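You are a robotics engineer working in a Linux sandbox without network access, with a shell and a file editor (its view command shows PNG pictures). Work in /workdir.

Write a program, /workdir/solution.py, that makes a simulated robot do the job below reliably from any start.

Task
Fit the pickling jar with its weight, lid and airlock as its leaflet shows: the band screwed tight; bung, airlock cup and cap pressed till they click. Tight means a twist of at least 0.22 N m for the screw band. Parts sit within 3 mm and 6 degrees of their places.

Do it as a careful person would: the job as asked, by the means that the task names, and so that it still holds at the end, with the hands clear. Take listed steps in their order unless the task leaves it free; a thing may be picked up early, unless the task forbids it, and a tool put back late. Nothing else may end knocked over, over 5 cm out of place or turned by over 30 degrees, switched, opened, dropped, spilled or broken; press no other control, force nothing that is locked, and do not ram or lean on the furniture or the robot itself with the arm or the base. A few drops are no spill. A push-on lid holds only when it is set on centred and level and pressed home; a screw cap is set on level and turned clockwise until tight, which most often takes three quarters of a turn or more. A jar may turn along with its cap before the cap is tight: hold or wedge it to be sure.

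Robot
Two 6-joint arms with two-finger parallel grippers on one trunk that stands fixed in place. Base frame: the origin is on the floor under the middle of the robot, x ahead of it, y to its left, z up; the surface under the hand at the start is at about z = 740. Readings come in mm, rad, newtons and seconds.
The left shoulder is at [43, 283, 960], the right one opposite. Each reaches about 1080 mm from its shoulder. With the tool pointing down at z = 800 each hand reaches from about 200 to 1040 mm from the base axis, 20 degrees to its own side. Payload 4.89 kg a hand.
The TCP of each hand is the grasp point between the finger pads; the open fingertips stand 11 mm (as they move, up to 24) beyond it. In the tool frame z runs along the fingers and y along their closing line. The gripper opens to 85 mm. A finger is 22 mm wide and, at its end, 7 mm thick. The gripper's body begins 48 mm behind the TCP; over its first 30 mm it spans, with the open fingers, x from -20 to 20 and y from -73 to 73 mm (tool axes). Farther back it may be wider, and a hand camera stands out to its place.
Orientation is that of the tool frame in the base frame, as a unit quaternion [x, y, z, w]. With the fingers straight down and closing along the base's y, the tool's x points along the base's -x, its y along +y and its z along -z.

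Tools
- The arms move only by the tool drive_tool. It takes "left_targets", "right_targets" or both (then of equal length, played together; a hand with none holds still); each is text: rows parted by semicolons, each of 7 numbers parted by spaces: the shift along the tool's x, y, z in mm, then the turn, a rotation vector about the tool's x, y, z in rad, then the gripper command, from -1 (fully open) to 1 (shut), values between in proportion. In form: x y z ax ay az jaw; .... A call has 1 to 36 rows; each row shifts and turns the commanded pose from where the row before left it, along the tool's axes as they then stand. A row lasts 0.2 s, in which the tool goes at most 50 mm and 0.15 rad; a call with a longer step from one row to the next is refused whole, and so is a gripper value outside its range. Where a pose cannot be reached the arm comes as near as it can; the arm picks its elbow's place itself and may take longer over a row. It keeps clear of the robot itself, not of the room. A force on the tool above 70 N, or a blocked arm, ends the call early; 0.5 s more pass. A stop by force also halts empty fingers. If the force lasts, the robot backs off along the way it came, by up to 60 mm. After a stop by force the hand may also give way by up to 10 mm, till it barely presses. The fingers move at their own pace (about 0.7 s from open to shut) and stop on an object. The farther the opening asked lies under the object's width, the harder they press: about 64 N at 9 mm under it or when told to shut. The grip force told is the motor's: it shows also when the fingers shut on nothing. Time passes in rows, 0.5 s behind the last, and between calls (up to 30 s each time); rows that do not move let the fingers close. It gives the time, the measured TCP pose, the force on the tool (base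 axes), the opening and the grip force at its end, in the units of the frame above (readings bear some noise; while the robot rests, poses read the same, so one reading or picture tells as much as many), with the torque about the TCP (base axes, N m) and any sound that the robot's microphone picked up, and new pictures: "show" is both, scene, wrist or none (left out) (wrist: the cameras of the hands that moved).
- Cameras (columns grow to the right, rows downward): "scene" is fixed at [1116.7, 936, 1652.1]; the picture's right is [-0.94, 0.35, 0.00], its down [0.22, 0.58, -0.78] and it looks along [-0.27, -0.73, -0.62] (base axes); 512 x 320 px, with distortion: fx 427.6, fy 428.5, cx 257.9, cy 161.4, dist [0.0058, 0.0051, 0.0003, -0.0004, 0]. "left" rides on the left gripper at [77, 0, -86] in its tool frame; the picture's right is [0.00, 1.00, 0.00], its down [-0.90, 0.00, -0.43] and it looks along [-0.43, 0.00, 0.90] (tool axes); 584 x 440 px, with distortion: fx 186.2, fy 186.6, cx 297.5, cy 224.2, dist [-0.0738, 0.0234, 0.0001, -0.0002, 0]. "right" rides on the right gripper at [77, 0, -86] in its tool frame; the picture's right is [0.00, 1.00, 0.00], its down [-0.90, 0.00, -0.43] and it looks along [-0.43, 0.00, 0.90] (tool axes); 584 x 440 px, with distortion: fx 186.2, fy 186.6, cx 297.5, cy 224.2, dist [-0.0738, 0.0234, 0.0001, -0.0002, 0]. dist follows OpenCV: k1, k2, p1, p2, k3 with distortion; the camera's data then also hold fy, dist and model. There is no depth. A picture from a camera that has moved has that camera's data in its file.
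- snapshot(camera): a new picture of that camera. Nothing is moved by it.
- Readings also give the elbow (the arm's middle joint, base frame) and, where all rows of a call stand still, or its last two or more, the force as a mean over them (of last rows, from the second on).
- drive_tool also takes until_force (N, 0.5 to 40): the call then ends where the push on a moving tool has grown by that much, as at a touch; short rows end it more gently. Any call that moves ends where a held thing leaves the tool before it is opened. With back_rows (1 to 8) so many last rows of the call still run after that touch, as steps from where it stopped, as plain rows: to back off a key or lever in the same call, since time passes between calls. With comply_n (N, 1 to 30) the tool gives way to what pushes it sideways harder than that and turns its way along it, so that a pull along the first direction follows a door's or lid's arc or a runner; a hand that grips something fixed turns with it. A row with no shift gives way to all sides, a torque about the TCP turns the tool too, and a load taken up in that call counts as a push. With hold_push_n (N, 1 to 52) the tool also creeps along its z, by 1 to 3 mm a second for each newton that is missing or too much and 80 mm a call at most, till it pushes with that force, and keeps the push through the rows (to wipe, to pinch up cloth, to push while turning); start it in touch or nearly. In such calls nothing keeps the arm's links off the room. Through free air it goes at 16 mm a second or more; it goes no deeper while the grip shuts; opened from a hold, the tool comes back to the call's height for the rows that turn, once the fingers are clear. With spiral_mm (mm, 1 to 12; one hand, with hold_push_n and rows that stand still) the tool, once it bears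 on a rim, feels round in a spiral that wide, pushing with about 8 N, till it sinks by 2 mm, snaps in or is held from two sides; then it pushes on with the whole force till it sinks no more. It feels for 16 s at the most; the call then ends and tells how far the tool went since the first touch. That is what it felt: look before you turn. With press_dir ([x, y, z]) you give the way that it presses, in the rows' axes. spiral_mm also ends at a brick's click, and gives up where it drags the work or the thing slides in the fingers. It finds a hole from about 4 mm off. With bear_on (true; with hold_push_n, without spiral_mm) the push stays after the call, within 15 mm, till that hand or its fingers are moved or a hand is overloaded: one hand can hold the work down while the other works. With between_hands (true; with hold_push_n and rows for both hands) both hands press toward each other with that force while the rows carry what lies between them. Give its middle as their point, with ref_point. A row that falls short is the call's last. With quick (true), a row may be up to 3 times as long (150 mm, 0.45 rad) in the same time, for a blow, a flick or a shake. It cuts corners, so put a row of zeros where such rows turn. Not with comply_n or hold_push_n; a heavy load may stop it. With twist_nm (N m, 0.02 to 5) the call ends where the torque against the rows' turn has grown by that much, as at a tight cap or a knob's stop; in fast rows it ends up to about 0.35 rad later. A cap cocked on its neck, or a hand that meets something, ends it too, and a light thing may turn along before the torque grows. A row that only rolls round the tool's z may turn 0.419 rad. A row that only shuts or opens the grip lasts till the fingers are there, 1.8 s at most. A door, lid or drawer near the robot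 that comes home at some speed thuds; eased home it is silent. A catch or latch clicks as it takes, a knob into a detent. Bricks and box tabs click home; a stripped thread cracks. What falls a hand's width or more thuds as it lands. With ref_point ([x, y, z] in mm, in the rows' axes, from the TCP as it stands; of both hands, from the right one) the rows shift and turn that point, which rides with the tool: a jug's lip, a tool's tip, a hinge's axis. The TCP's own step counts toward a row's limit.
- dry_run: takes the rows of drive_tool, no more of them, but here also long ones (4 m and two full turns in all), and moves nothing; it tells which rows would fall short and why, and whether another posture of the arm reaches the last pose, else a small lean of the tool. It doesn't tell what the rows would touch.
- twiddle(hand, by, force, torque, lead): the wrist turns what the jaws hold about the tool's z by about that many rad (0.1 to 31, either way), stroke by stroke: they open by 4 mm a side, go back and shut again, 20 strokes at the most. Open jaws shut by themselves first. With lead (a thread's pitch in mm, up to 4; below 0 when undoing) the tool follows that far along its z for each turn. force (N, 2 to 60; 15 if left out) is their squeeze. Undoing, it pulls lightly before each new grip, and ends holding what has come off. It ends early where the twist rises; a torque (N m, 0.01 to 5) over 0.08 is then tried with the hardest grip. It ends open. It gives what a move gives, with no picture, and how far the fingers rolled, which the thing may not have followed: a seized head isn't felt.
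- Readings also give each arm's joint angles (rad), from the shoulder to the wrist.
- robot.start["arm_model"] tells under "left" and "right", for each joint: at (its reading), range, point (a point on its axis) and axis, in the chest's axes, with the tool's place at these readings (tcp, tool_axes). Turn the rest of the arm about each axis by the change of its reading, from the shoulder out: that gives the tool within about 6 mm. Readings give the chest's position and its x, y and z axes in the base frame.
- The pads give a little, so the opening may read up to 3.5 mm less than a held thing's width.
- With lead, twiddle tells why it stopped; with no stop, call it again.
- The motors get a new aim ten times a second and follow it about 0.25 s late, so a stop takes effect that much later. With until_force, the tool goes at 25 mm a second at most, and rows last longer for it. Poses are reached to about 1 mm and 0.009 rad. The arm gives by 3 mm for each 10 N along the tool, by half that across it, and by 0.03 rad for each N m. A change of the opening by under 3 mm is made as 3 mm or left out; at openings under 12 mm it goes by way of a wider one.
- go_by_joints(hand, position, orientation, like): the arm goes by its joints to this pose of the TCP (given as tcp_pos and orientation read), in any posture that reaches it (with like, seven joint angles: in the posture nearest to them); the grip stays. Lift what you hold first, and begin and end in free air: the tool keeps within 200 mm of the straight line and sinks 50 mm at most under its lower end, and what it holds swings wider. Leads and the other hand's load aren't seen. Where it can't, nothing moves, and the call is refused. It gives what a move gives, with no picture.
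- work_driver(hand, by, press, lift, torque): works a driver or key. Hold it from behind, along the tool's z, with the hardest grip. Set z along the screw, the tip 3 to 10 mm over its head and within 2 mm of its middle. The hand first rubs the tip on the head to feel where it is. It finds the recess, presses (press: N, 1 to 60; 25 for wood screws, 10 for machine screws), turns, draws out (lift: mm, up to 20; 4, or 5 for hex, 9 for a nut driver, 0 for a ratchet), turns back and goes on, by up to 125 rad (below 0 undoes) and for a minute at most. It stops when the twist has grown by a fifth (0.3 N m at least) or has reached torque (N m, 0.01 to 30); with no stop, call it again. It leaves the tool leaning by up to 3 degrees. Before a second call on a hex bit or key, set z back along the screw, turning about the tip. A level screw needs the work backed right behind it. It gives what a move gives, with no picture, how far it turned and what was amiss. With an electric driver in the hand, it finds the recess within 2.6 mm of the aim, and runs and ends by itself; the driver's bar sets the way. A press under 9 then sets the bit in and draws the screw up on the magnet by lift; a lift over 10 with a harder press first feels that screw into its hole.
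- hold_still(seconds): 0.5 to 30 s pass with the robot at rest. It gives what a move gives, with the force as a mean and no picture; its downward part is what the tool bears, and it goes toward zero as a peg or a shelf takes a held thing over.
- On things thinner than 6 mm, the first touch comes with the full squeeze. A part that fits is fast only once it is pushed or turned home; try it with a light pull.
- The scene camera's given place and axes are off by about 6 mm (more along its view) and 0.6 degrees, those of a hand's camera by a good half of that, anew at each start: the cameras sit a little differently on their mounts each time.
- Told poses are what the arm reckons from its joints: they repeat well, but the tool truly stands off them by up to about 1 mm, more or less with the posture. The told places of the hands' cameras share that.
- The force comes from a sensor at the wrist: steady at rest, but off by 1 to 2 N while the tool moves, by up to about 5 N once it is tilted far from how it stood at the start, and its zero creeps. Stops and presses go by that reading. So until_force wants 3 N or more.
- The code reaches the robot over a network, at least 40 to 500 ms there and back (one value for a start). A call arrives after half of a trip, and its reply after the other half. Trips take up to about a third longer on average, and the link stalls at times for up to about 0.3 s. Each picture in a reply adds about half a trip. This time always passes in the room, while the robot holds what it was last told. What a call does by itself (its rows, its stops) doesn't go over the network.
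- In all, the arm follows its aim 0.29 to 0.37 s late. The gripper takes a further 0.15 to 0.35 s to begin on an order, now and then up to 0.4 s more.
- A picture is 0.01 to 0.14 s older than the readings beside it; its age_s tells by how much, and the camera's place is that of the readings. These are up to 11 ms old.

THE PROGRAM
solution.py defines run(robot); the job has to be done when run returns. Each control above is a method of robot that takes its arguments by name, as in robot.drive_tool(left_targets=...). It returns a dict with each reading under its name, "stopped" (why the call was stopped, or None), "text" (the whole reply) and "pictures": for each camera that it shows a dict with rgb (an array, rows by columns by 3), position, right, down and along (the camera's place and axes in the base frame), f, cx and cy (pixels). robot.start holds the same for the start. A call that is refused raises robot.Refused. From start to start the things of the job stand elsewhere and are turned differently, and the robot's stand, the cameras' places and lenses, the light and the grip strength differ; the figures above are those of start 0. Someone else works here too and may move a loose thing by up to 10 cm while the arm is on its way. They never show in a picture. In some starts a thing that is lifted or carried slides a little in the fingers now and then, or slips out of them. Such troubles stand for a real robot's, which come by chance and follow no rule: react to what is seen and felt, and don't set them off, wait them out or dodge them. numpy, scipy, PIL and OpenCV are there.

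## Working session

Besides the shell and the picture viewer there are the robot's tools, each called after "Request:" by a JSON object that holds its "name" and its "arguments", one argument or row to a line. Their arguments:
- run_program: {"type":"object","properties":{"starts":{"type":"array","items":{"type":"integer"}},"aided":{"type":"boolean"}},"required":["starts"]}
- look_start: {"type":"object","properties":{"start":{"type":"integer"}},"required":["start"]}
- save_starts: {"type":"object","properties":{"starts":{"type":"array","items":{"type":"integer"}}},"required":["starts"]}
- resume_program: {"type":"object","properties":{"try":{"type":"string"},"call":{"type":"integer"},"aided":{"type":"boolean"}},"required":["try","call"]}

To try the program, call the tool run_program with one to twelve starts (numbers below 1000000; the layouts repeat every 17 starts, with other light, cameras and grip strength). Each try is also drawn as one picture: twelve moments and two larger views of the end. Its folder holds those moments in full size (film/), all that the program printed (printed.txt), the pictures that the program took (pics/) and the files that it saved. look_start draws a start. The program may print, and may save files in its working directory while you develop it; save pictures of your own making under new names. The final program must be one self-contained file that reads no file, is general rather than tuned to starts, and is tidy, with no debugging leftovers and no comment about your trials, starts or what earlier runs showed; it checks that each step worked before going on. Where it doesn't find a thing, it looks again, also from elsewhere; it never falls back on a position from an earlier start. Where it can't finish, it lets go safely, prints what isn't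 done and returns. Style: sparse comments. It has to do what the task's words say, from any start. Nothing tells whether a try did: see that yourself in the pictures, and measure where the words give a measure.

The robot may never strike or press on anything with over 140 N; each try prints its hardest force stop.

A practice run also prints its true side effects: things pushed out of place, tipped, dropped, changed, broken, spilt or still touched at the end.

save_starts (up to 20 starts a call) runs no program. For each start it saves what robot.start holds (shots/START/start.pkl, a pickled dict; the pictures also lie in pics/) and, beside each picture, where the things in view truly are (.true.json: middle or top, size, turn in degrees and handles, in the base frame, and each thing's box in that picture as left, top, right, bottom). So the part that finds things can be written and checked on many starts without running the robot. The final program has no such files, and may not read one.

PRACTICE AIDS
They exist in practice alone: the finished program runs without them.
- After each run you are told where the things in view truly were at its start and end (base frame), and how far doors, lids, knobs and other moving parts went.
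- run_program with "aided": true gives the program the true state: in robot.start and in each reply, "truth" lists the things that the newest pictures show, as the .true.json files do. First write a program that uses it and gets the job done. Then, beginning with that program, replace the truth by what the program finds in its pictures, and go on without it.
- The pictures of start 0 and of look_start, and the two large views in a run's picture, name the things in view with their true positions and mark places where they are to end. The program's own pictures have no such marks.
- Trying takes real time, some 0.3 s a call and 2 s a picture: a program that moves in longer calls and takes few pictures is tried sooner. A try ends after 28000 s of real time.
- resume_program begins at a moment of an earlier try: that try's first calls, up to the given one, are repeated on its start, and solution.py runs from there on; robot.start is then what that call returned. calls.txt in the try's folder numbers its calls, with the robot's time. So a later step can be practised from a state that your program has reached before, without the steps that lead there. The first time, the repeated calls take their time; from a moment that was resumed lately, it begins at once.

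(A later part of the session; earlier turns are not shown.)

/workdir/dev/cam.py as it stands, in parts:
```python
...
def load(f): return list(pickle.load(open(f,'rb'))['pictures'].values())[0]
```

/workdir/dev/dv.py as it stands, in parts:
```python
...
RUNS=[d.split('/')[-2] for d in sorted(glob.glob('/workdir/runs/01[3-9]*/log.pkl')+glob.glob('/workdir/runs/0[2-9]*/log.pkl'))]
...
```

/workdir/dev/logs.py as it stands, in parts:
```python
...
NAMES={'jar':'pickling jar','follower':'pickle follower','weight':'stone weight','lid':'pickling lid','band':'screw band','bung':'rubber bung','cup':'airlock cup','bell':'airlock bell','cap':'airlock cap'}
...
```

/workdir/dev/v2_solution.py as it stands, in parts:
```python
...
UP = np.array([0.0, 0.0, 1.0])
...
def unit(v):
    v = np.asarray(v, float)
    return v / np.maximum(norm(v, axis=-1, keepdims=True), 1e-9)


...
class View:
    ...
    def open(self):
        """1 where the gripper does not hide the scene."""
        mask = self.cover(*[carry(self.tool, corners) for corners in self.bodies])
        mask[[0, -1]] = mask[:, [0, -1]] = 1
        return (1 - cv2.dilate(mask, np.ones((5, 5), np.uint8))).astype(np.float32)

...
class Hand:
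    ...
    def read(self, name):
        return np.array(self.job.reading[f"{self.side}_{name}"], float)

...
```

Request:
{"name": "run_program", "arguments": {
  "starts": [612,629,634,635,636,637,638,641,642,643,644]
}}

```text
start 612: the program ran to its end; ended at 1031 s after 516 calls; force stops 0; side effects: none; picture: runs/026_start612/film.png
truly, at the start (base frame, mm): pickling jar middle [833.0, -32.0, 807.0], turned 142.0 degrees; pickle follower middle [839.0, -184.0, 766.0], turned -67.0 degrees; stone weight middle [732.0, -358.0, 753.0], turned 22.0 degrees; pickling lid middle [757.0, -179.0, 756.0], turned 157.0 degrees; airlock bell middle [828.0, 128.0, 766.0], turned -126.0 degrees; screw band middle [867.0, -277.0, 754.0], turned 0.0 degrees; rubber bung middle [905.0, 110.0, 756.0], turned 129.0 degrees; airlock cup middle [745.0, 214.0, 763.0], turned -10.0 degrees; airlock cap middle [991.0, 229.0, 746.0], turned -130.0 degrees; pickling leaflet middle [585.0, 43.0, 873.0], turned 96.0 degrees; airlock tray middle [820.0, 170.0, 751.0], turned 90.0 degrees
truly, at the end (base frame, mm): pickling jar middle [835.0, -32.0, 807.0], turned 134.0 degrees; stone weight middle [835.0, -30.0, 849.0], turned 40.0 degrees; pickling lid middle [835.0, -32.0, 879.0], turned 158.0 degrees; airlock bell middle [834.0, -33.0, 925.0], turned 110.0 degrees; screw band middle [835.0, -32.0, 872.0], turned -93.0 degrees; rubber bung middle [835.0, -32.0, 890.0], turned 128.0 degrees; airlock cup middle [835.0, -32.0, 916.0], turned 108.0 degrees; airlock cap middle [835.0, -32.0, 948.0], turned -150.0 degrees; green t-shirt middle [741.0, -512.0, 772.0], its own corners (two of the hem, then the upper outer ends) [[745.0, -591.0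, 741.0], [737.0, -519.0, 741.0], [839.0, -463.0, 741.0], [664.0, -567.0, 741.0]], the middle of its top edge [763.0, -428.0, 745.0], 21% lying open
Trying again: the band is not where it was.
The jar is fitted.

start 629: the program ran to its end; ended at 915 s after 470 calls; force stops 0; side effects: none; picture: runs/026_start629/film.png
truly, at the start (base frame, mm): pickling jar middle [833.0, -32.0, 807.0], turned 142.0 degrees; pickle follower middle [839.0, -184.0, 766.0], turned -67.0 degrees; stone weight middle [732.0, -358.0, 753.0], turned 22.0 degrees; pickling lid middle [757.0, -179.0, 756.0], turned 157.0 degrees; airlock bell middle [828.0, 128.0, 766.0], turned -126.0 degrees; screw band middle [867.0, -277.0, 754.0], turned 0.0 degrees; rubber bung middle [905.0, 110.0, 756.0], turned 129.0 degrees; airlock cup middle [745.0, 214.0, 763.0], turned -10.0 degrees; airlock cap middle [991.0, 229.0, 746.0], turned -130.0 degrees; pickling leaflet middle [585.0, 43.0, 873.0], turned 96.0 degrees; jar lid tray middle [820.0, -230.0, 746.0], turned 90.0 degrees
truly, at the end (base frame, mm): pickling jar middle [834.0, -30.0, 807.0], turned 134.0 degrees; stone weight middle [834.0, -29.0, 849.0], turned 41.0 degrees; pickling lid middle [834.0, -30.0, 879.0], turned 154.0 degrees; airlock bell middle [834.0, -31.0, 925.0], turned 111.0 degrees; screw band middle [834.0, -30.0, 872.0], turned -85.0 degrees; rubber bung middle [834.0, -30.0, 890.0], turned 104.0 degrees; airlock cup middle [834.0, -30.0, 916.0], turned 110.0 degrees; airlock cap middle [834.0, -30.0, 948.0], turned -144.0 degrees; green t-shirt middle [741.0, -512.0, 772.0], its own corners (two of the hem, then the upper outer ends) [[745.0, -591.0, 741.0], [737.0, -519.0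, 741.0], [839.0, -463.0, 741.0], [664.0, -567.0, 741.0]], the middle of its top edge [763.0, -428.0, 745.0], 21% lying open
The jar is fitted.

start 634: the program ran to its end; ended at 670 s after 445 calls; force stops 0; side effects: none; picture: runs/026_start634/film.png
truly, at the start (base frame, mm): pickling jar middle [619.0, -12.0, 807.0], turned -116.0 degrees; pickle follower middle [739.0, -166.0, 766.0], turned 165.0 degrees; stone weight middle [633.0, -373.0, 753.0], turned 66.0 degrees; pickling lid middle [637.0, -181.0, 756.0], turned 99.0 degrees; airlock bell middle [644.0, 132.0, 766.0], turned 33.0 degrees; screw band middle [717.0, -277.0, 754.0], turned 0.0 degrees; rubber bung middle [689.0, 118.0, 756.0], turned -99.0 degrees; airlock cup middle [621.0, 203.0, 779.0], turned 0.0 degrees; airlock cap middle [749.0, 318.0, 746.0], turned -178.0 degrees; pickling leaflet middle [407.0, -111.0, 873.0], turned 91.0 degrees; airlock tray middle [670.0, 170.0, 751.0], turned 90.0 degrees; jar lid tray middle [670.0, -230.0, 746.0], turned 90.0 degrees
truly, at the end (base frame, mm): pickling jar middle [619.0, -12.0, 807.0], turned -122.0 degrees; pickle follower middle [620.0, -12.0, 852.0], turned 180.0 degrees; stone weight middle [620.0, -12.0, 849.0], turned 111.0 degrees; pickling lid middle [619.0, -12.0, 879.0], turned 102.0 degrees; airlock bell middle [617.0, -13.0, 925.0], turned 20.0 degrees; screw band middle [619.0, -12.0, 872.0], turned -81.0 degrees; rubber bung middle [619.0, -12.0, 890.0], turned -111.0 degrees; airlock cup middle [619.0, -12.0, 916.0], turned -8.0 degrees; airlock cap middle [619.0, -12.0, 948.0], turned 152.0 degrees; green t-shirt middle [591.0, -512.0, 772.0], its own corners (two of the hem,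 then the upper outer ends) [[595.0, -591.0, 741.0], [587.0, -519.0, 741.0], [689.0, -463.0, 741.0], [514.0, -567.0, 741.0]], the middle of its top edge [613.0, -428.0, 745.0], 21% lying open
The jar is fitted.

start 635: the program ran to its end; ended at 601 s after 436 calls; force stops 0; side effects: none; picture: runs/026_start635/film.png
truly, at the start (base frame, mm): pickling jar middle [651.0, -41.0, 807.0], turned 64.0 degrees; pickle follower middle [789.0, -157.0, 766.0], turned 9.0 degrees; stone weight middle [693.0, -246.0, 759.0], turned 90.0 degrees; pickling lid middle [673.0, -183.0, 756.0], turned 90.0 degrees; airlock bell middle [674.0, 152.0, 766.0], turned -53.0 degrees; screw band middle [767.0, -277.0, 754.0], turned 0.0 degrees; rubber bung middle [735.0, 160.0, 756.0], turned -15.0 degrees; airlock cup middle [628.0, 234.0, 779.0], turned 48.0 degrees; airlock cap middle [796.0, 204.0, 752.0], turned 17.0 degrees; jar lid tray middle [720.0, -230.0, 746.0], turned 90.0 degrees; green t-shirt middle [641.0, -512.0, 772.0], its own corners (two of the hem, then the upper outer ends) [[645.0, -591.0, 741.0], [637.0, -519.0, 741.0], [739.0, -463.0, 741.0], [564.0, -567.0, 741.0]], the middle of its top edge [663.0, -428.0, 745.0], 21% lying open; pickling leaflet middle [464.0, -67.0, 873.0], turned 90.0 degrees; airlock tray middle [723.0, 169.0, 751.0], turned 94.0 degrees
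truly, at the end (base frame, mm): pickling jar middle [652.0, -40.0, 807.0], turned 61.0 degrees; pickle follower middle [652.0, -38.0, 852.0], turned 15.0 degrees; stone weight middle [651.0, -38.0, 849.0], turned 98.0 degrees; pickling lid middle [653.0, -39.0, 879.0], turned 95.0 degrees; airlock bell middle [652.0, -38.0, 925.0], turned -65.0 degrees; screw band middle [652.0, -40.0, 872.0], turned -80.0 degrees; rubber bung middle [653.0, -39.0, 890.0], turned -28.0 degrees; airlock cup middle [653.0, -39.0, 916.0], turned 22.0 degrees; airlock cap middle [653.0, -39.0, 948.0], turned 1.0 degrees; green t-shirt middle [641.0, -512.0, 772.0], its own corners (two of the hem, then the upper outer ends) [[645.0, -591.0, 741.0], [637.0, -519.0, 741.0], [739.0, -463.0, 741.0], [564.0, -567.0, 741.0]], the middle of its top edge [663.0, -428.0, 745.0], 21% lying open
The jar is fitted.

start 636: the program ran to its end; ended at 843 s after 501 calls; force stops 0; side effects: none; picture: runs/026_start636/film.png
truly, at the start (base frame, mm): pickling jar middle [824.0, 8.0, 807.0], turned 72.0 degrees; pickle follower middle [867.0, -133.0, 766.0], turned 90.0 degrees; stone weight middle [722.0, -333.0, 753.0], turned 1.0 degrees; pickling lid middle [773.0, -133.0, 756.0], turned 90.0 degrees; airlock bell middle [754.0, 253.0, 766.0], turned -122.0 degrees; screw band middle [797.0, -216.0, 754.0], turned -144.0 degrees; rubber bung middle [928.0, 199.0, 750.0], turned -59.0 degrees; airlock cup middle [861.0, 185.0, 779.0], turned -1.0 degrees; airlock cap middle [1080.0, 251.0, 746.0], turned -18.0 degrees; pickling leaflet middle [576.0, -61.0, 873.0], turned 84.0 degrees; airlock tray middle [814.0, 230.0, 751.0], turned 90.0 degrees; green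 t-shirt middle [741.0, -462.0, 772.0], its own corners (two of the hem, then the upper outer ends) [[745.0, -541.0, 741.0], [737.0, -469.0, 741.0], [839.0, -413.0, 741.0], [664.0, -517.0, 741.0]], the middle of its top edge [763.0, -378.0, 745.0], 21% lying open; jar lid tray middle [820.0, -180.0, 746.0], turned 90.0 degrees
truly, at the end (base frame, mm): pickling jar middle [825.0, 7.0, 807.0], turned 66.0 degrees; stone weight middle [825.0, 7.0, 849.0], turned 23.0 degrees; pickling lid middle [825.0, 6.0, 879.0], turned 94.0 degrees; airlock bell middle [824.0, 4.0, 925.0], turned -118.0 degrees; screw band middle [825.0, 7.0, 872.0], turned 125.0 degrees; rubber bung middle [825.0, 6.0, 890.0], turned 51.0 degrees; airlock cup middle [825.0, 6.0, 916.0], turned -24.0 degrees; airlock cap middle [825.0, 6.0, 948.0], turned -38.0 degrees; green t-shirt middle [741.0, -462.0, 772.0], its own corners (two of the hem, then the upper outer ends) [[745.0, -541.0, 741.0], [737.0, -469.0, 741.0], [839.0, -413.0, 741.0], [664.0, -517.0, 741.0]], the middle of its top edge [763.0, -378.0, 745.0], 21% lying open
Trying again: the bung has been moved.
Trying again: the bung is not where it was.
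The jar is fitted.

start 637: the program ran to its end; ended at 847 s after 540 calls; force stops 0; side effects: none; picture: runs/026_start637/film.png
truly, at the start (base frame, mm): pickling jar middle [731.0, 8.0, 807.0], turned 36.0 degrees; pickle follower middle [817.0, -133.0, 766.0], turned 90.0 degrees; stone weight middle [742.0, -207.0, 759.0], turned -174.0 degrees; pickling lid middle [723.0, -133.0, 756.0], turned 90.0 degrees; airlock bell middle [783.0, 294.0, 766.0], turned 161.0 degrees; screw band middle [750.0, -322.0, 748.0], turned -7.0 degrees; rubber bung middle [812.0, 111.0, 751.0], turned -147.0 degrees; airlock cup middle [706.0, 206.0, 763.0], turned -20.0 degrees; airlock cap middle [805.0, 383.0, 746.0], turned 30.0 degrees; jar lid tray middle [770.0, -180.0, 746.0], turned 90.0 degrees; green t-shirt middle [691.0, -462.0, 772.0], its own corners (two of the hem, then the upper outer ends) [[695.0, -541.0, 741.0], [687.0, -469.0, 741.0], [789.0, -413.0, 741.0], [614.0, -517.0, 741.0]], the middle of its top edge [713.0, -378.0, 745.0], 21% lying open; pickling leaflet middle [524.0, 5.0, 873.0], turned 89.0 degrees; airlock tray middle [770.0, 220.0, 751.0], turned 90.0 degrees
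truly, at the end (base frame, mm): pickling jar middle [731.0, 7.0, 807.0], turned 32.0 degrees; stone weight middle [730.0, 10.0, 849.0], turned -164.0 degrees; pickling lid middle [731.0, 7.0, 879.0], turned 95.0 degrees; airlock bell middle [732.0, 9.0, 925.0], turned 141.0 degrees; screw band middle [731.0, 7.0, 872.0], turned -75.0 degrees; rubber bung middle [732.0, 7.0, 891.0], turned -158.0 degrees; airlock cup middle [732.0, 7.0, 916.0], turned -50.0 degrees; airlock cap middle [732.0, 7.0, 948.0], turned 1.0 degrees; green t-shirt middle [691.0, -462.0, 772.0], its own corners (two of the hem, then the upper outer ends) [[695.0, -541.0, 741.0], [687.0, -469.0, 741.0], [789.0, -413.0, 741.0], [614.0, -517.0, 741.0]], the middle of its top edge [713.0, -378.0, 745.0], 21% lying open
Trying again: the follower is not where it was.
The jar is fitted.

start 638: the program ran to its end; ended at 811 s after 524 calls; force stops 0; side effects: none; picture: runs/026_start638/film.png
truly, at the start (base frame, mm): pickling jar middle [830.0, 107.0, 807.0], turned 180.0 degrees; pickle follower middle [867.0, -83.0, 766.0], turned 90.0 degrees; stone weight middle [774.0, -271.0, 753.0], turned -136.0 degrees; pickling lid middle [773.0, -83.0, 756.0], turned 90.0 degrees; airlock bell middle [841.0, 227.0, 766.0], turned -108.0 degrees; screw band middle [800.0, -168.0, 754.0], turned -55.0 degrees; rubber bung middle [907.0, 252.0, 756.0], turned -80.0 degrees; airlock cup middle [679.0, 240.0, 757.0], turned -179.0 degrees; airlock cap middle [865.0, 429.0, 746.0], turned 35.0 degrees; pickling leaflet middle [570.0, 159.0, 873.0], turned 91.0 degrees; airlock tray middle [820.0, 270.0, 751.0], turned 90.0 degrees; jar lid tray middle [820.0, -130.0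, 746.0], turned 90.0 degrees
truly, at the end (base frame, mm): pickling jar middle [830.0, 107.0, 807.0], turned 178.0 degrees; pickle follower middle [831.0, 107.0, 852.0], turned 97.0 degrees; stone weight middle [831.0, 108.0, 849.0], turned 153.0 degrees; pickling lid middle [830.0, 107.0, 879.0], turned 96.0 degrees; airlock bell middle [827.0, 107.0, 925.0], turned -122.0 degrees; screw band middle [830.0, 107.0, 872.0], turned -4.0 degrees; rubber bung middle [830.0, 107.0, 890.0], turned -80.0 degrees; airlock cup middle [830.0, 107.0, 916.0], turned 132.0 degrees; airlock cap middle [830.0, 107.0, 948.0], turned 14.0 degrees; green t-shirt middle [741.0, -412.0, 772.0], its own corners (two of the hem, then the upper outer ends) [[745.0, -491.0, 741.0], [737.0, -419.0, 741.0], [839.0, -363.0, 741.0], [664.0, -467.0, 741.0]], the middle of its top edge [763.0, -328.0, 745.0], 21% lying open
The jar is fitted.

start 641: the program ran to its end; ended at 679 s after 431 calls; force stops 0; side effects: none; picture: runs/026_start641/film.png
truly, at the start (base frame, mm): pickling jar middle [707.0, -44.0, 807.0], turned 70.0 degrees; pickle follower middle [817.0, -183.0, 766.0], turned 90.0 degrees; stone weight middle [741.0, -249.0, 759.0], turned -78.0 degrees; pickling lid middle [723.0, -183.0, 756.0], turned 90.0 degrees; airlock bell middle [705.0, 193.0, 766.0], turned 86.0 degrees; screw band middle [817.0, -277.0, 754.0], turned 0.0 degrees; rubber bung middle [841.0, 93.0, 756.0], turned -145.0 degrees; airlock cup middle [640.0, 61.0, 757.0], turned -152.0 degrees; airlock cap middle [861.0, 309.0, 746.0], turned 109.0 degrees; pickling leaflet middle [511.0, -66.0, 873.0], turned 89.0 degrees; jar lid tray middle [770.0, -230.0, 746.0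], turned 90.0 degrees; green t-shirt middle [691.0, -512.0, 772.0], its own corners (two of the hem, then the upper outer ends) [[695.0, -591.0, 741.0], [687.0, -519.0, 741.0], [789.0, -463.0, 741.0], [614.0, -567.0, 741.0]], the middle of its top edge [713.0, -428.0, 745.0], 21% lying open; airlock tray middle [770.0, 170.0, 751.0], turned 90.0 degrees
truly, at the end (base frame, mm): pickling jar middle [707.0, -45.0, 807.0], turned 67.0 degrees; pickle follower middle [708.0, -45.0, 852.0], turned 98.0 degrees; stone weight middle [708.0, -45.0, 849.0], turned -57.0 degrees; pickling lid middle [707.0, -45.0, 879.0], turned 95.0 degrees; airlock bell middle [708.0, -43.0, 925.0], turned 66.0 degrees; screw band middle [707.0, -45.0, 872.0], turned -79.0 degrees; rubber bung middle [708.0, -45.0, 890.0], turned -158.0 degrees; airlock cup middle [708.0, -45.0, 916.0], turned -149.0 degrees; airlock cap middle [708.0, -45.0, 948.0], turned 79.0 degrees; green t-shirt middle [691.0, -512.0, 772.0], its own corners (two of the hem, then the upper outer ends) [[695.0, -591.0, 741.0], [687.0, -519.0, 741.0], [789.0, -463.0, 741.0], [614.0, -567.0, 741.0]], the middle of its top edge [713.0, -428.0, 745.0], 21% lying open
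The jar is fitted.

start 642: the program ran to its end; ended at 786 s after 501 calls; force stops 0; side effects: none; picture: runs/026_start642/film.png
truly, at the start (base frame, mm): pickling jar middle [742.0, -3.0, 807.0], turned -179.0 degrees; pickle follower middle [794.0, -109.0, 766.0], turned -13.0 degrees; stone weight middle [662.0, -313.0, 753.0], turned 126.0 degrees; pickling lid middle [723.0, -133.0, 756.0], turned 90.0 degrees; airlock bell middle [733.0, 188.0, 766.0], turned -145.0 degrees; screw band middle [817.0, -227.0, 754.0], turned 0.0 degrees; rubber bung middle [726.0, 235.0, 756.0], turned -97.0 degrees; airlock cup middle [700.0, 287.0, 763.0], turned 118.0 degrees; airlock cap middle [824.0, 373.0, 746.0], turned -97.0 degrees; pickling leaflet middle [513.0, 24.0, 873.0], turned 90.0 degrees; jar lid tray middle [770.0, -180.0, 746.0], turned 90.0 degrees; green t-shirt middle [691.0, -462.0, 772.0], its own corners (two of the hem, then the upper outer ends) [[695.0, -541.0, 741.0], [687.0, -469.0, 741.0], [789.0, -413.0, 741.0], [614.0, -517.0, 741.0]], the middle of its top edge [713.0, -378.0, 745.0], 21% lying open; airlock tray middle [770.0, 220.0, 751.0], turned 90.0 degrees
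truly, at the end (base frame, mm): pickling jar middle [746.0, -3.0, 807.0], turned 161.0 degrees; pickle follower middle [745.0, -3.0, 852.0], turned -27.0 degrees; stone weight middle [745.0, -2.0, 849.0], turned 121.0 degrees; pickling lid middle [747.0, -3.0, 879.0], turned 78.0 degrees; airlock bell middle [745.0, -3.0, 925.0], turned -155.0 degrees; screw band middle [746.0, -3.0, 872.0], turned -97.0 degrees; rubber bung middle [747.0, -4.0, 890.0], turned -111.0 degrees; airlock cup middle [747.0, -4.0, 916.0], turned -135.0 degrees; airlock cap middle [747.0, -4.0, 948.0], turned -127.0 degrees; green t-shirt middle [691.0, -462.0, 772.0], its own corners (two of the hem, then the upper outer ends) [[695.0, -541.0, 741.0], [687.0, -469.0, 741.0], [789.0, -413.0, 741.0], [614.0, -517.0, 741.0]], the middle of its top edge [713.0, -378.0, 745.0], 21% lying open
The jar is fitted.

start 643: the program ran to its end; ended at 740 s after 474 calls; force stops 0; side effects: none; picture: runs/026_start643/film.png
truly, at the start (base frame, mm): pickling jar middle [841.0, -21.0, 807.0], turned 131.0 degrees; pickle follower middle [867.0, -181.0, 766.0], turned 92.0 degrees; stone weight middle [755.0, -304.0, 759.0], turned -177.0 degrees; pickling lid middle [773.0, -184.0, 756.0], turned 92.0 degrees; airlock bell middle [751.0, 172.0, 766.0], turned 89.0 degrees; screw band middle [866.0, -255.0, 754.0], turned 77.0 degrees; rubber bung middle [856.0, 91.0, 756.0], turned -123.0 degrees; airlock cup middle [812.0, 244.0, 763.0], turned 1.0 degrees; airlock cap middle [1011.0, 192.0, 746.0], turned -33.0 degrees; pickling leaflet middle [566.0, -3.0, 873.0], turned 92.0 degrees; jar lid tray middle [822.0, -229.0, 746.0], turned 92.0 degrees; airlock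 tray middle [820.0, 170.0, 751.0], turned 90.0 degrees; green t-shirt middle [741.0, -512.0, 772.0], its own corners (two of the hem, then the upper outer ends) [[745.0, -591.0, 741.0], [737.0, -519.0, 741.0], [839.0, -463.0, 741.0], [664.0, -567.0, 741.0]], the middle of its top edge [763.0, -428.0, 745.0], 21% lying open
truly, at the end (base frame, mm): pickling jar middle [842.0, -21.0, 807.0], turned 125.0 degrees; stone weight middle [842.0, -20.0, 849.0], turned -165.0 degrees; pickling lid middle [842.0, -20.0, 879.0], turned 88.0 degrees; airlock bell middle [844.0, -19.0, 925.0], turned 72.0 degrees; screw band middle [842.0, -21.0, 872.0], turned -5.0 degrees; rubber bung middle [842.0, -20.0, 890.0], turned -113.0 degrees; airlock cup middle [842.0, -20.0, 916.0], turned -15.0 degrees; airlock cap middle [842.0, -20.0, 948.0], turned -53.0 degrees; green t-shirt middle [741.0, -512.0, 772.0], its own corners (two of the hem, then the upper outer ends) [[745.0, -591.0, 741.0], [737.0, -519.0, 741.0], [839.0, -463.0, 741.0], [664.0, -567.0, 741.0]], the middle of its top edge [763.0, -428.0, 745.0], 21% lying open
The jar is fitted.

start 644: the program ran to its end; ended at 684 s after 472 calls; force stops 0; side effects: none; picture: runs/026_start644/film.png
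truly, at the start (base frame, mm): pickling jar middle [684.0, 64.0, 807.0], turned -164.0 degrees; pickle follower middle [767.0, -83.0, 766.0], turned 90.0 degrees; stone weight middle [629.0, -275.0, 753.0], turned -30.0 degrees; pickling lid middle [673.0, -83.0, 756.0], turned 90.0 degrees; airlock bell middle [699.0, 236.0, 766.0], turned 44.0 degrees; screw band middle [658.0, -179.0, 754.0], turned 17.0 degrees; rubber bung middle [767.0, 223.0, 756.0], turned 0.0 degrees; airlock cup middle [682.0, 288.0, 763.0], turned -153.0 degrees; airlock cap middle [759.0, 286.0, 752.0], turned 52.0 degrees; pickling leaflet middle [486.0, 88.0, 873.0], turned 89.0 degrees; jar lid tray middle [720.0, -130.0, 746.0], turned 90.0 degrees; airlock tray middle [720.0, 270.0, 751.0], turned 90.0 degrees; green t-shirt middle [641.0, -412.0, 772.0], its own corners (two of the hem, then the upper outer ends) [[645.0, -491.0, 741.0], [637.0, -419.0, 741.0], [739.0, -363.0, 741.0], [564.0, -467.0, 741.0]], the middle of its top edge [663.0, -328.0, 745.0], 21% lying open
truly, at the end (base frame, mm): pickling jar middle [685.0, 64.0, 807.0], turned -167.0 degrees; pickle follower middle [685.0, 64.0, 852.0], turned 94.0 degrees; stone weight middle [686.0, 63.0, 849.0], turned -6.0 degrees; pickling lid middle [684.0, 64.0, 879.0], turned 94.0 degrees; airlock bell middle [684.0, 65.0, 925.0], turned 37.0 degrees; screw band middle [685.0, 64.0, 872.0], turned -63.0 degrees; rubber bung middle [685.0, 64.0, 890.0], turned -18.0 degrees; airlock cup middle [685.0, 64.0, 916.0], turned 155.0 degrees; airlock cap middle [685.0, 64.0, 948.0], turned 37.0 degrees; green t-shirt middle [641.0, -412.0, 772.0], its own corners (two of the hem, then the upper outer ends) [[645.0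, -491.0, 741.0], [637.0, -419.0, 741.0], [739.0, -363.0, 741.0], [564.0, -467.0, 741.0]], the middle of its top edge [663.0, -328.0, 745.0], 21% lying open
The jar is fitted.
```

```bash
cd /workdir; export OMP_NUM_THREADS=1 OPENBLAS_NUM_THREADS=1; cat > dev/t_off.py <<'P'
exec(open('/workdir/dev/dv.py').read())
for run in RUNS:
    L=load(run); i=[k for k,e in enumerate(L) if e['tag']=='over bell']
    if not i: continue
    o=L[i[-1]]; a=[e for e in L[i[-1]:] if e['tag']=='inspect bell']
    if not a: continue
    c=lambda e,n: np.array(e['all'][NAMES[n]]['centre'])
    if c(a[0],'bell')[2]>930 or c(a[0],'bell')[2]<920: continue
    R=o['pose'][:3,:3]; y=unit(R[:,1]*[1,1,0]); x=np.cross(y,-UP); B=np.array([x,y])
    print(run[-3:],'lean %3.0f'%np.degrees(np.arccos(-R[2,2])),'tilt',o['all']['airlock bell']['tilt'],'over',(B@(c(o,'bell')-c(o,'cup'))).round(1),'after',(B@(c(a[1],'bell')-c(a[1],'cup'))).round(1),'end',(B@(c(L[-1],'bell')-c(L[-1],'cup'))).round(1),'%.1f'%norm((c(L[-1],'bell')-c(L[-1],'cup'))[:2]),'| weight-jar %.1f weight-fol %.1f'%(norm((c(L[-1],'weight')-c(L[-1],'jar'))[:2]),norm((c(L[-1],'weight')-c(L[-1],'follower'))[:2])))
P
python3 dev/t_off.py; head -c 1200 dev/t_bell.py
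```

```text
313 lean  10 tilt 0 over [0. 0.] after [0.2 1. ] end [0.2 1. ] 1.0 | weight-jar 2.0 weight-fol 2.0
409 lean   1 tilt 0 over [0. 0.] after [0. 0.] end [0. 0.] 0.0 | weight-jar 1.0 weight-fol 1.0
418 lean   0 tilt 0 over [-0.6  1.3] after [0. 0.] end [0. 0.] 0.0 | weight-jar 1.0 weight-fol 1.4
544 lean  10 tilt 0 over [0. 0.] after [0. 0.] end [1.  0.2] 1.0 | weight-jar 0.0 weight-fol 1.0
545 lean   0 tilt 0 over [-0.5  0.9] after [-0.5  0.9] end [0.4 1.4] 1.4 | weight-jar 2.2 weight-fol 1.0
547 lean  10 tilt 0 over [ 0.9 -0.3] after [ 0.9 -0.3] end [0. 0.] 0.0 | weight-jar 0.0 weight-fol 1.0
548 lean  59 tilt 1 over [-0.8  1.2] after [-1.8  1.3] end [-1.8  1.3] 2.2 | weight-jar 2.2 weight-fol 1.0
553 lean   0 tilt 0 over [1.  0.2] after [0. 0.] end [0. 0.] 0.0 | weight-jar 2.0 weight-fol 2.2
554 lean  60 tilt 1 over [-2.2 -0.1] after [-0.5  0.9] end [-0.5  0.9] 1.0 | weight-jar 1.4 weight-fol 1.0
555 lean  90 tilt 1 over [1.5 1.3] after [0. 0.] end [0. 0.] 0.0 | weight-jar 2.2 weight-fol 2.2
558 lean  10 tilt 0 over [-0.5  0.9] after [0.7 2.7] end [0.7 2.7] 2.8 | weight-jar 1.0 weight-fol 1.0
560 lean   0 tilt 0 over [ 1.2 -0.8] after [-1.  -0.2] end [-1.  -0.2] 1.0 | weight-jar 1.0 weight-fol 1.0
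561 lean  10 tilt 0 over [-0.8 -1.2] after [-2.  -0.3] end [-2.  -0.3] 2.0 | weight-jar 1.4 weight-fol 1.4
566 lean   0 tilt 0 over [0. 0.] after [-1.8 -1.3] end [-0.8 -1.2] 1.4 | weight-jar 1.4 weight-fol 0.0
567 lean   1 tilt 0 over [-0.2  1. ] after [0. 0.] end [ 0.2 -1. ] 1.0 | weight-jar 1.0 weight-fol 0.0
568 lean  10 tilt 0 over [0. 1.] after [1. 1.] end [1. 1.] 1.4 | weight-jar 1.0 weight-fol 2.0
569 lean   0 tilt 1 over [0. 1.] after [-1.  1.] end [-1.  1.] 1.4 | weight-jar 2.0 weight-fol 1.0
573 lean   0 tilt 0 over [-0.3  0.9] after [0.6 1.3] end [0.6 1.3] 1.4 | weight-jar 2.2 weight-fol 1.4
574 lean   1 tilt 0 over [-0.3  2.2] after [0.7 1.9] end [0.7 1.9] 2.0 | weight-jar 1.4 weight-fol 1.4
576 lean   0 tilt 0 over [ 0.9 -0.5] after [0. 0.] end [0. 0.] 0.0 | weight-jar 0.0 weight-fol 0.0
exec(open('/workdir/dev/dv.py').read())
R={}; p=P['bell']; ring=np.array([(np.cos(a),np.sin(a),0) for a in np.arange(12)*np.pi/6])
def dark(pose,V):
    out=[]
    for z,s in ((0,-1),(p.height,1)):
        o=[]
        for v in V:
            c=carry(pose,UP*z)
            if s*pose[:3,2]@unit(v.pose[:3,3]-c)>0.25 and v.shows(c[None])[0]:
                g=lambda r: np.median(v.sample(v.colours[...,2].copy(),v.project(carry(pose,ring*r+UP*z))))
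                whole=np.percentile(v.colours[...,2][v.cover(carry(pose,p.skin()))>0],70)
                o.append((g(5)-g(11.2),g(5)-whole))
        out.append(np.mean(o,0) if o else None)
    return out
for run in RUNS:
    if run[:3]<'017': continue
    L=load(run); n=0
    for i,e in enumerate(L[:-1]):
        if e['tag']=='inspect bell' and e['tag']==L[i+1]['tag'] and L[i-1]['tag']!=e['tag']:
            t=truth(e,'bell')
            if not t or t['centre'][2]>800 or e['poses']['bell'] is None or norm(carry(e['poses']['bell'],UP*20)-t['centre'])>12: continue
            V=[view(x,x['mount']) for x in L[i:i+2]]; spot=np.array([*t['centre'][:2],746 if t['centre'][2]-(12 if 45<t['tilt']<135 else 20)>743 else 740])
            s,q=match_res
```

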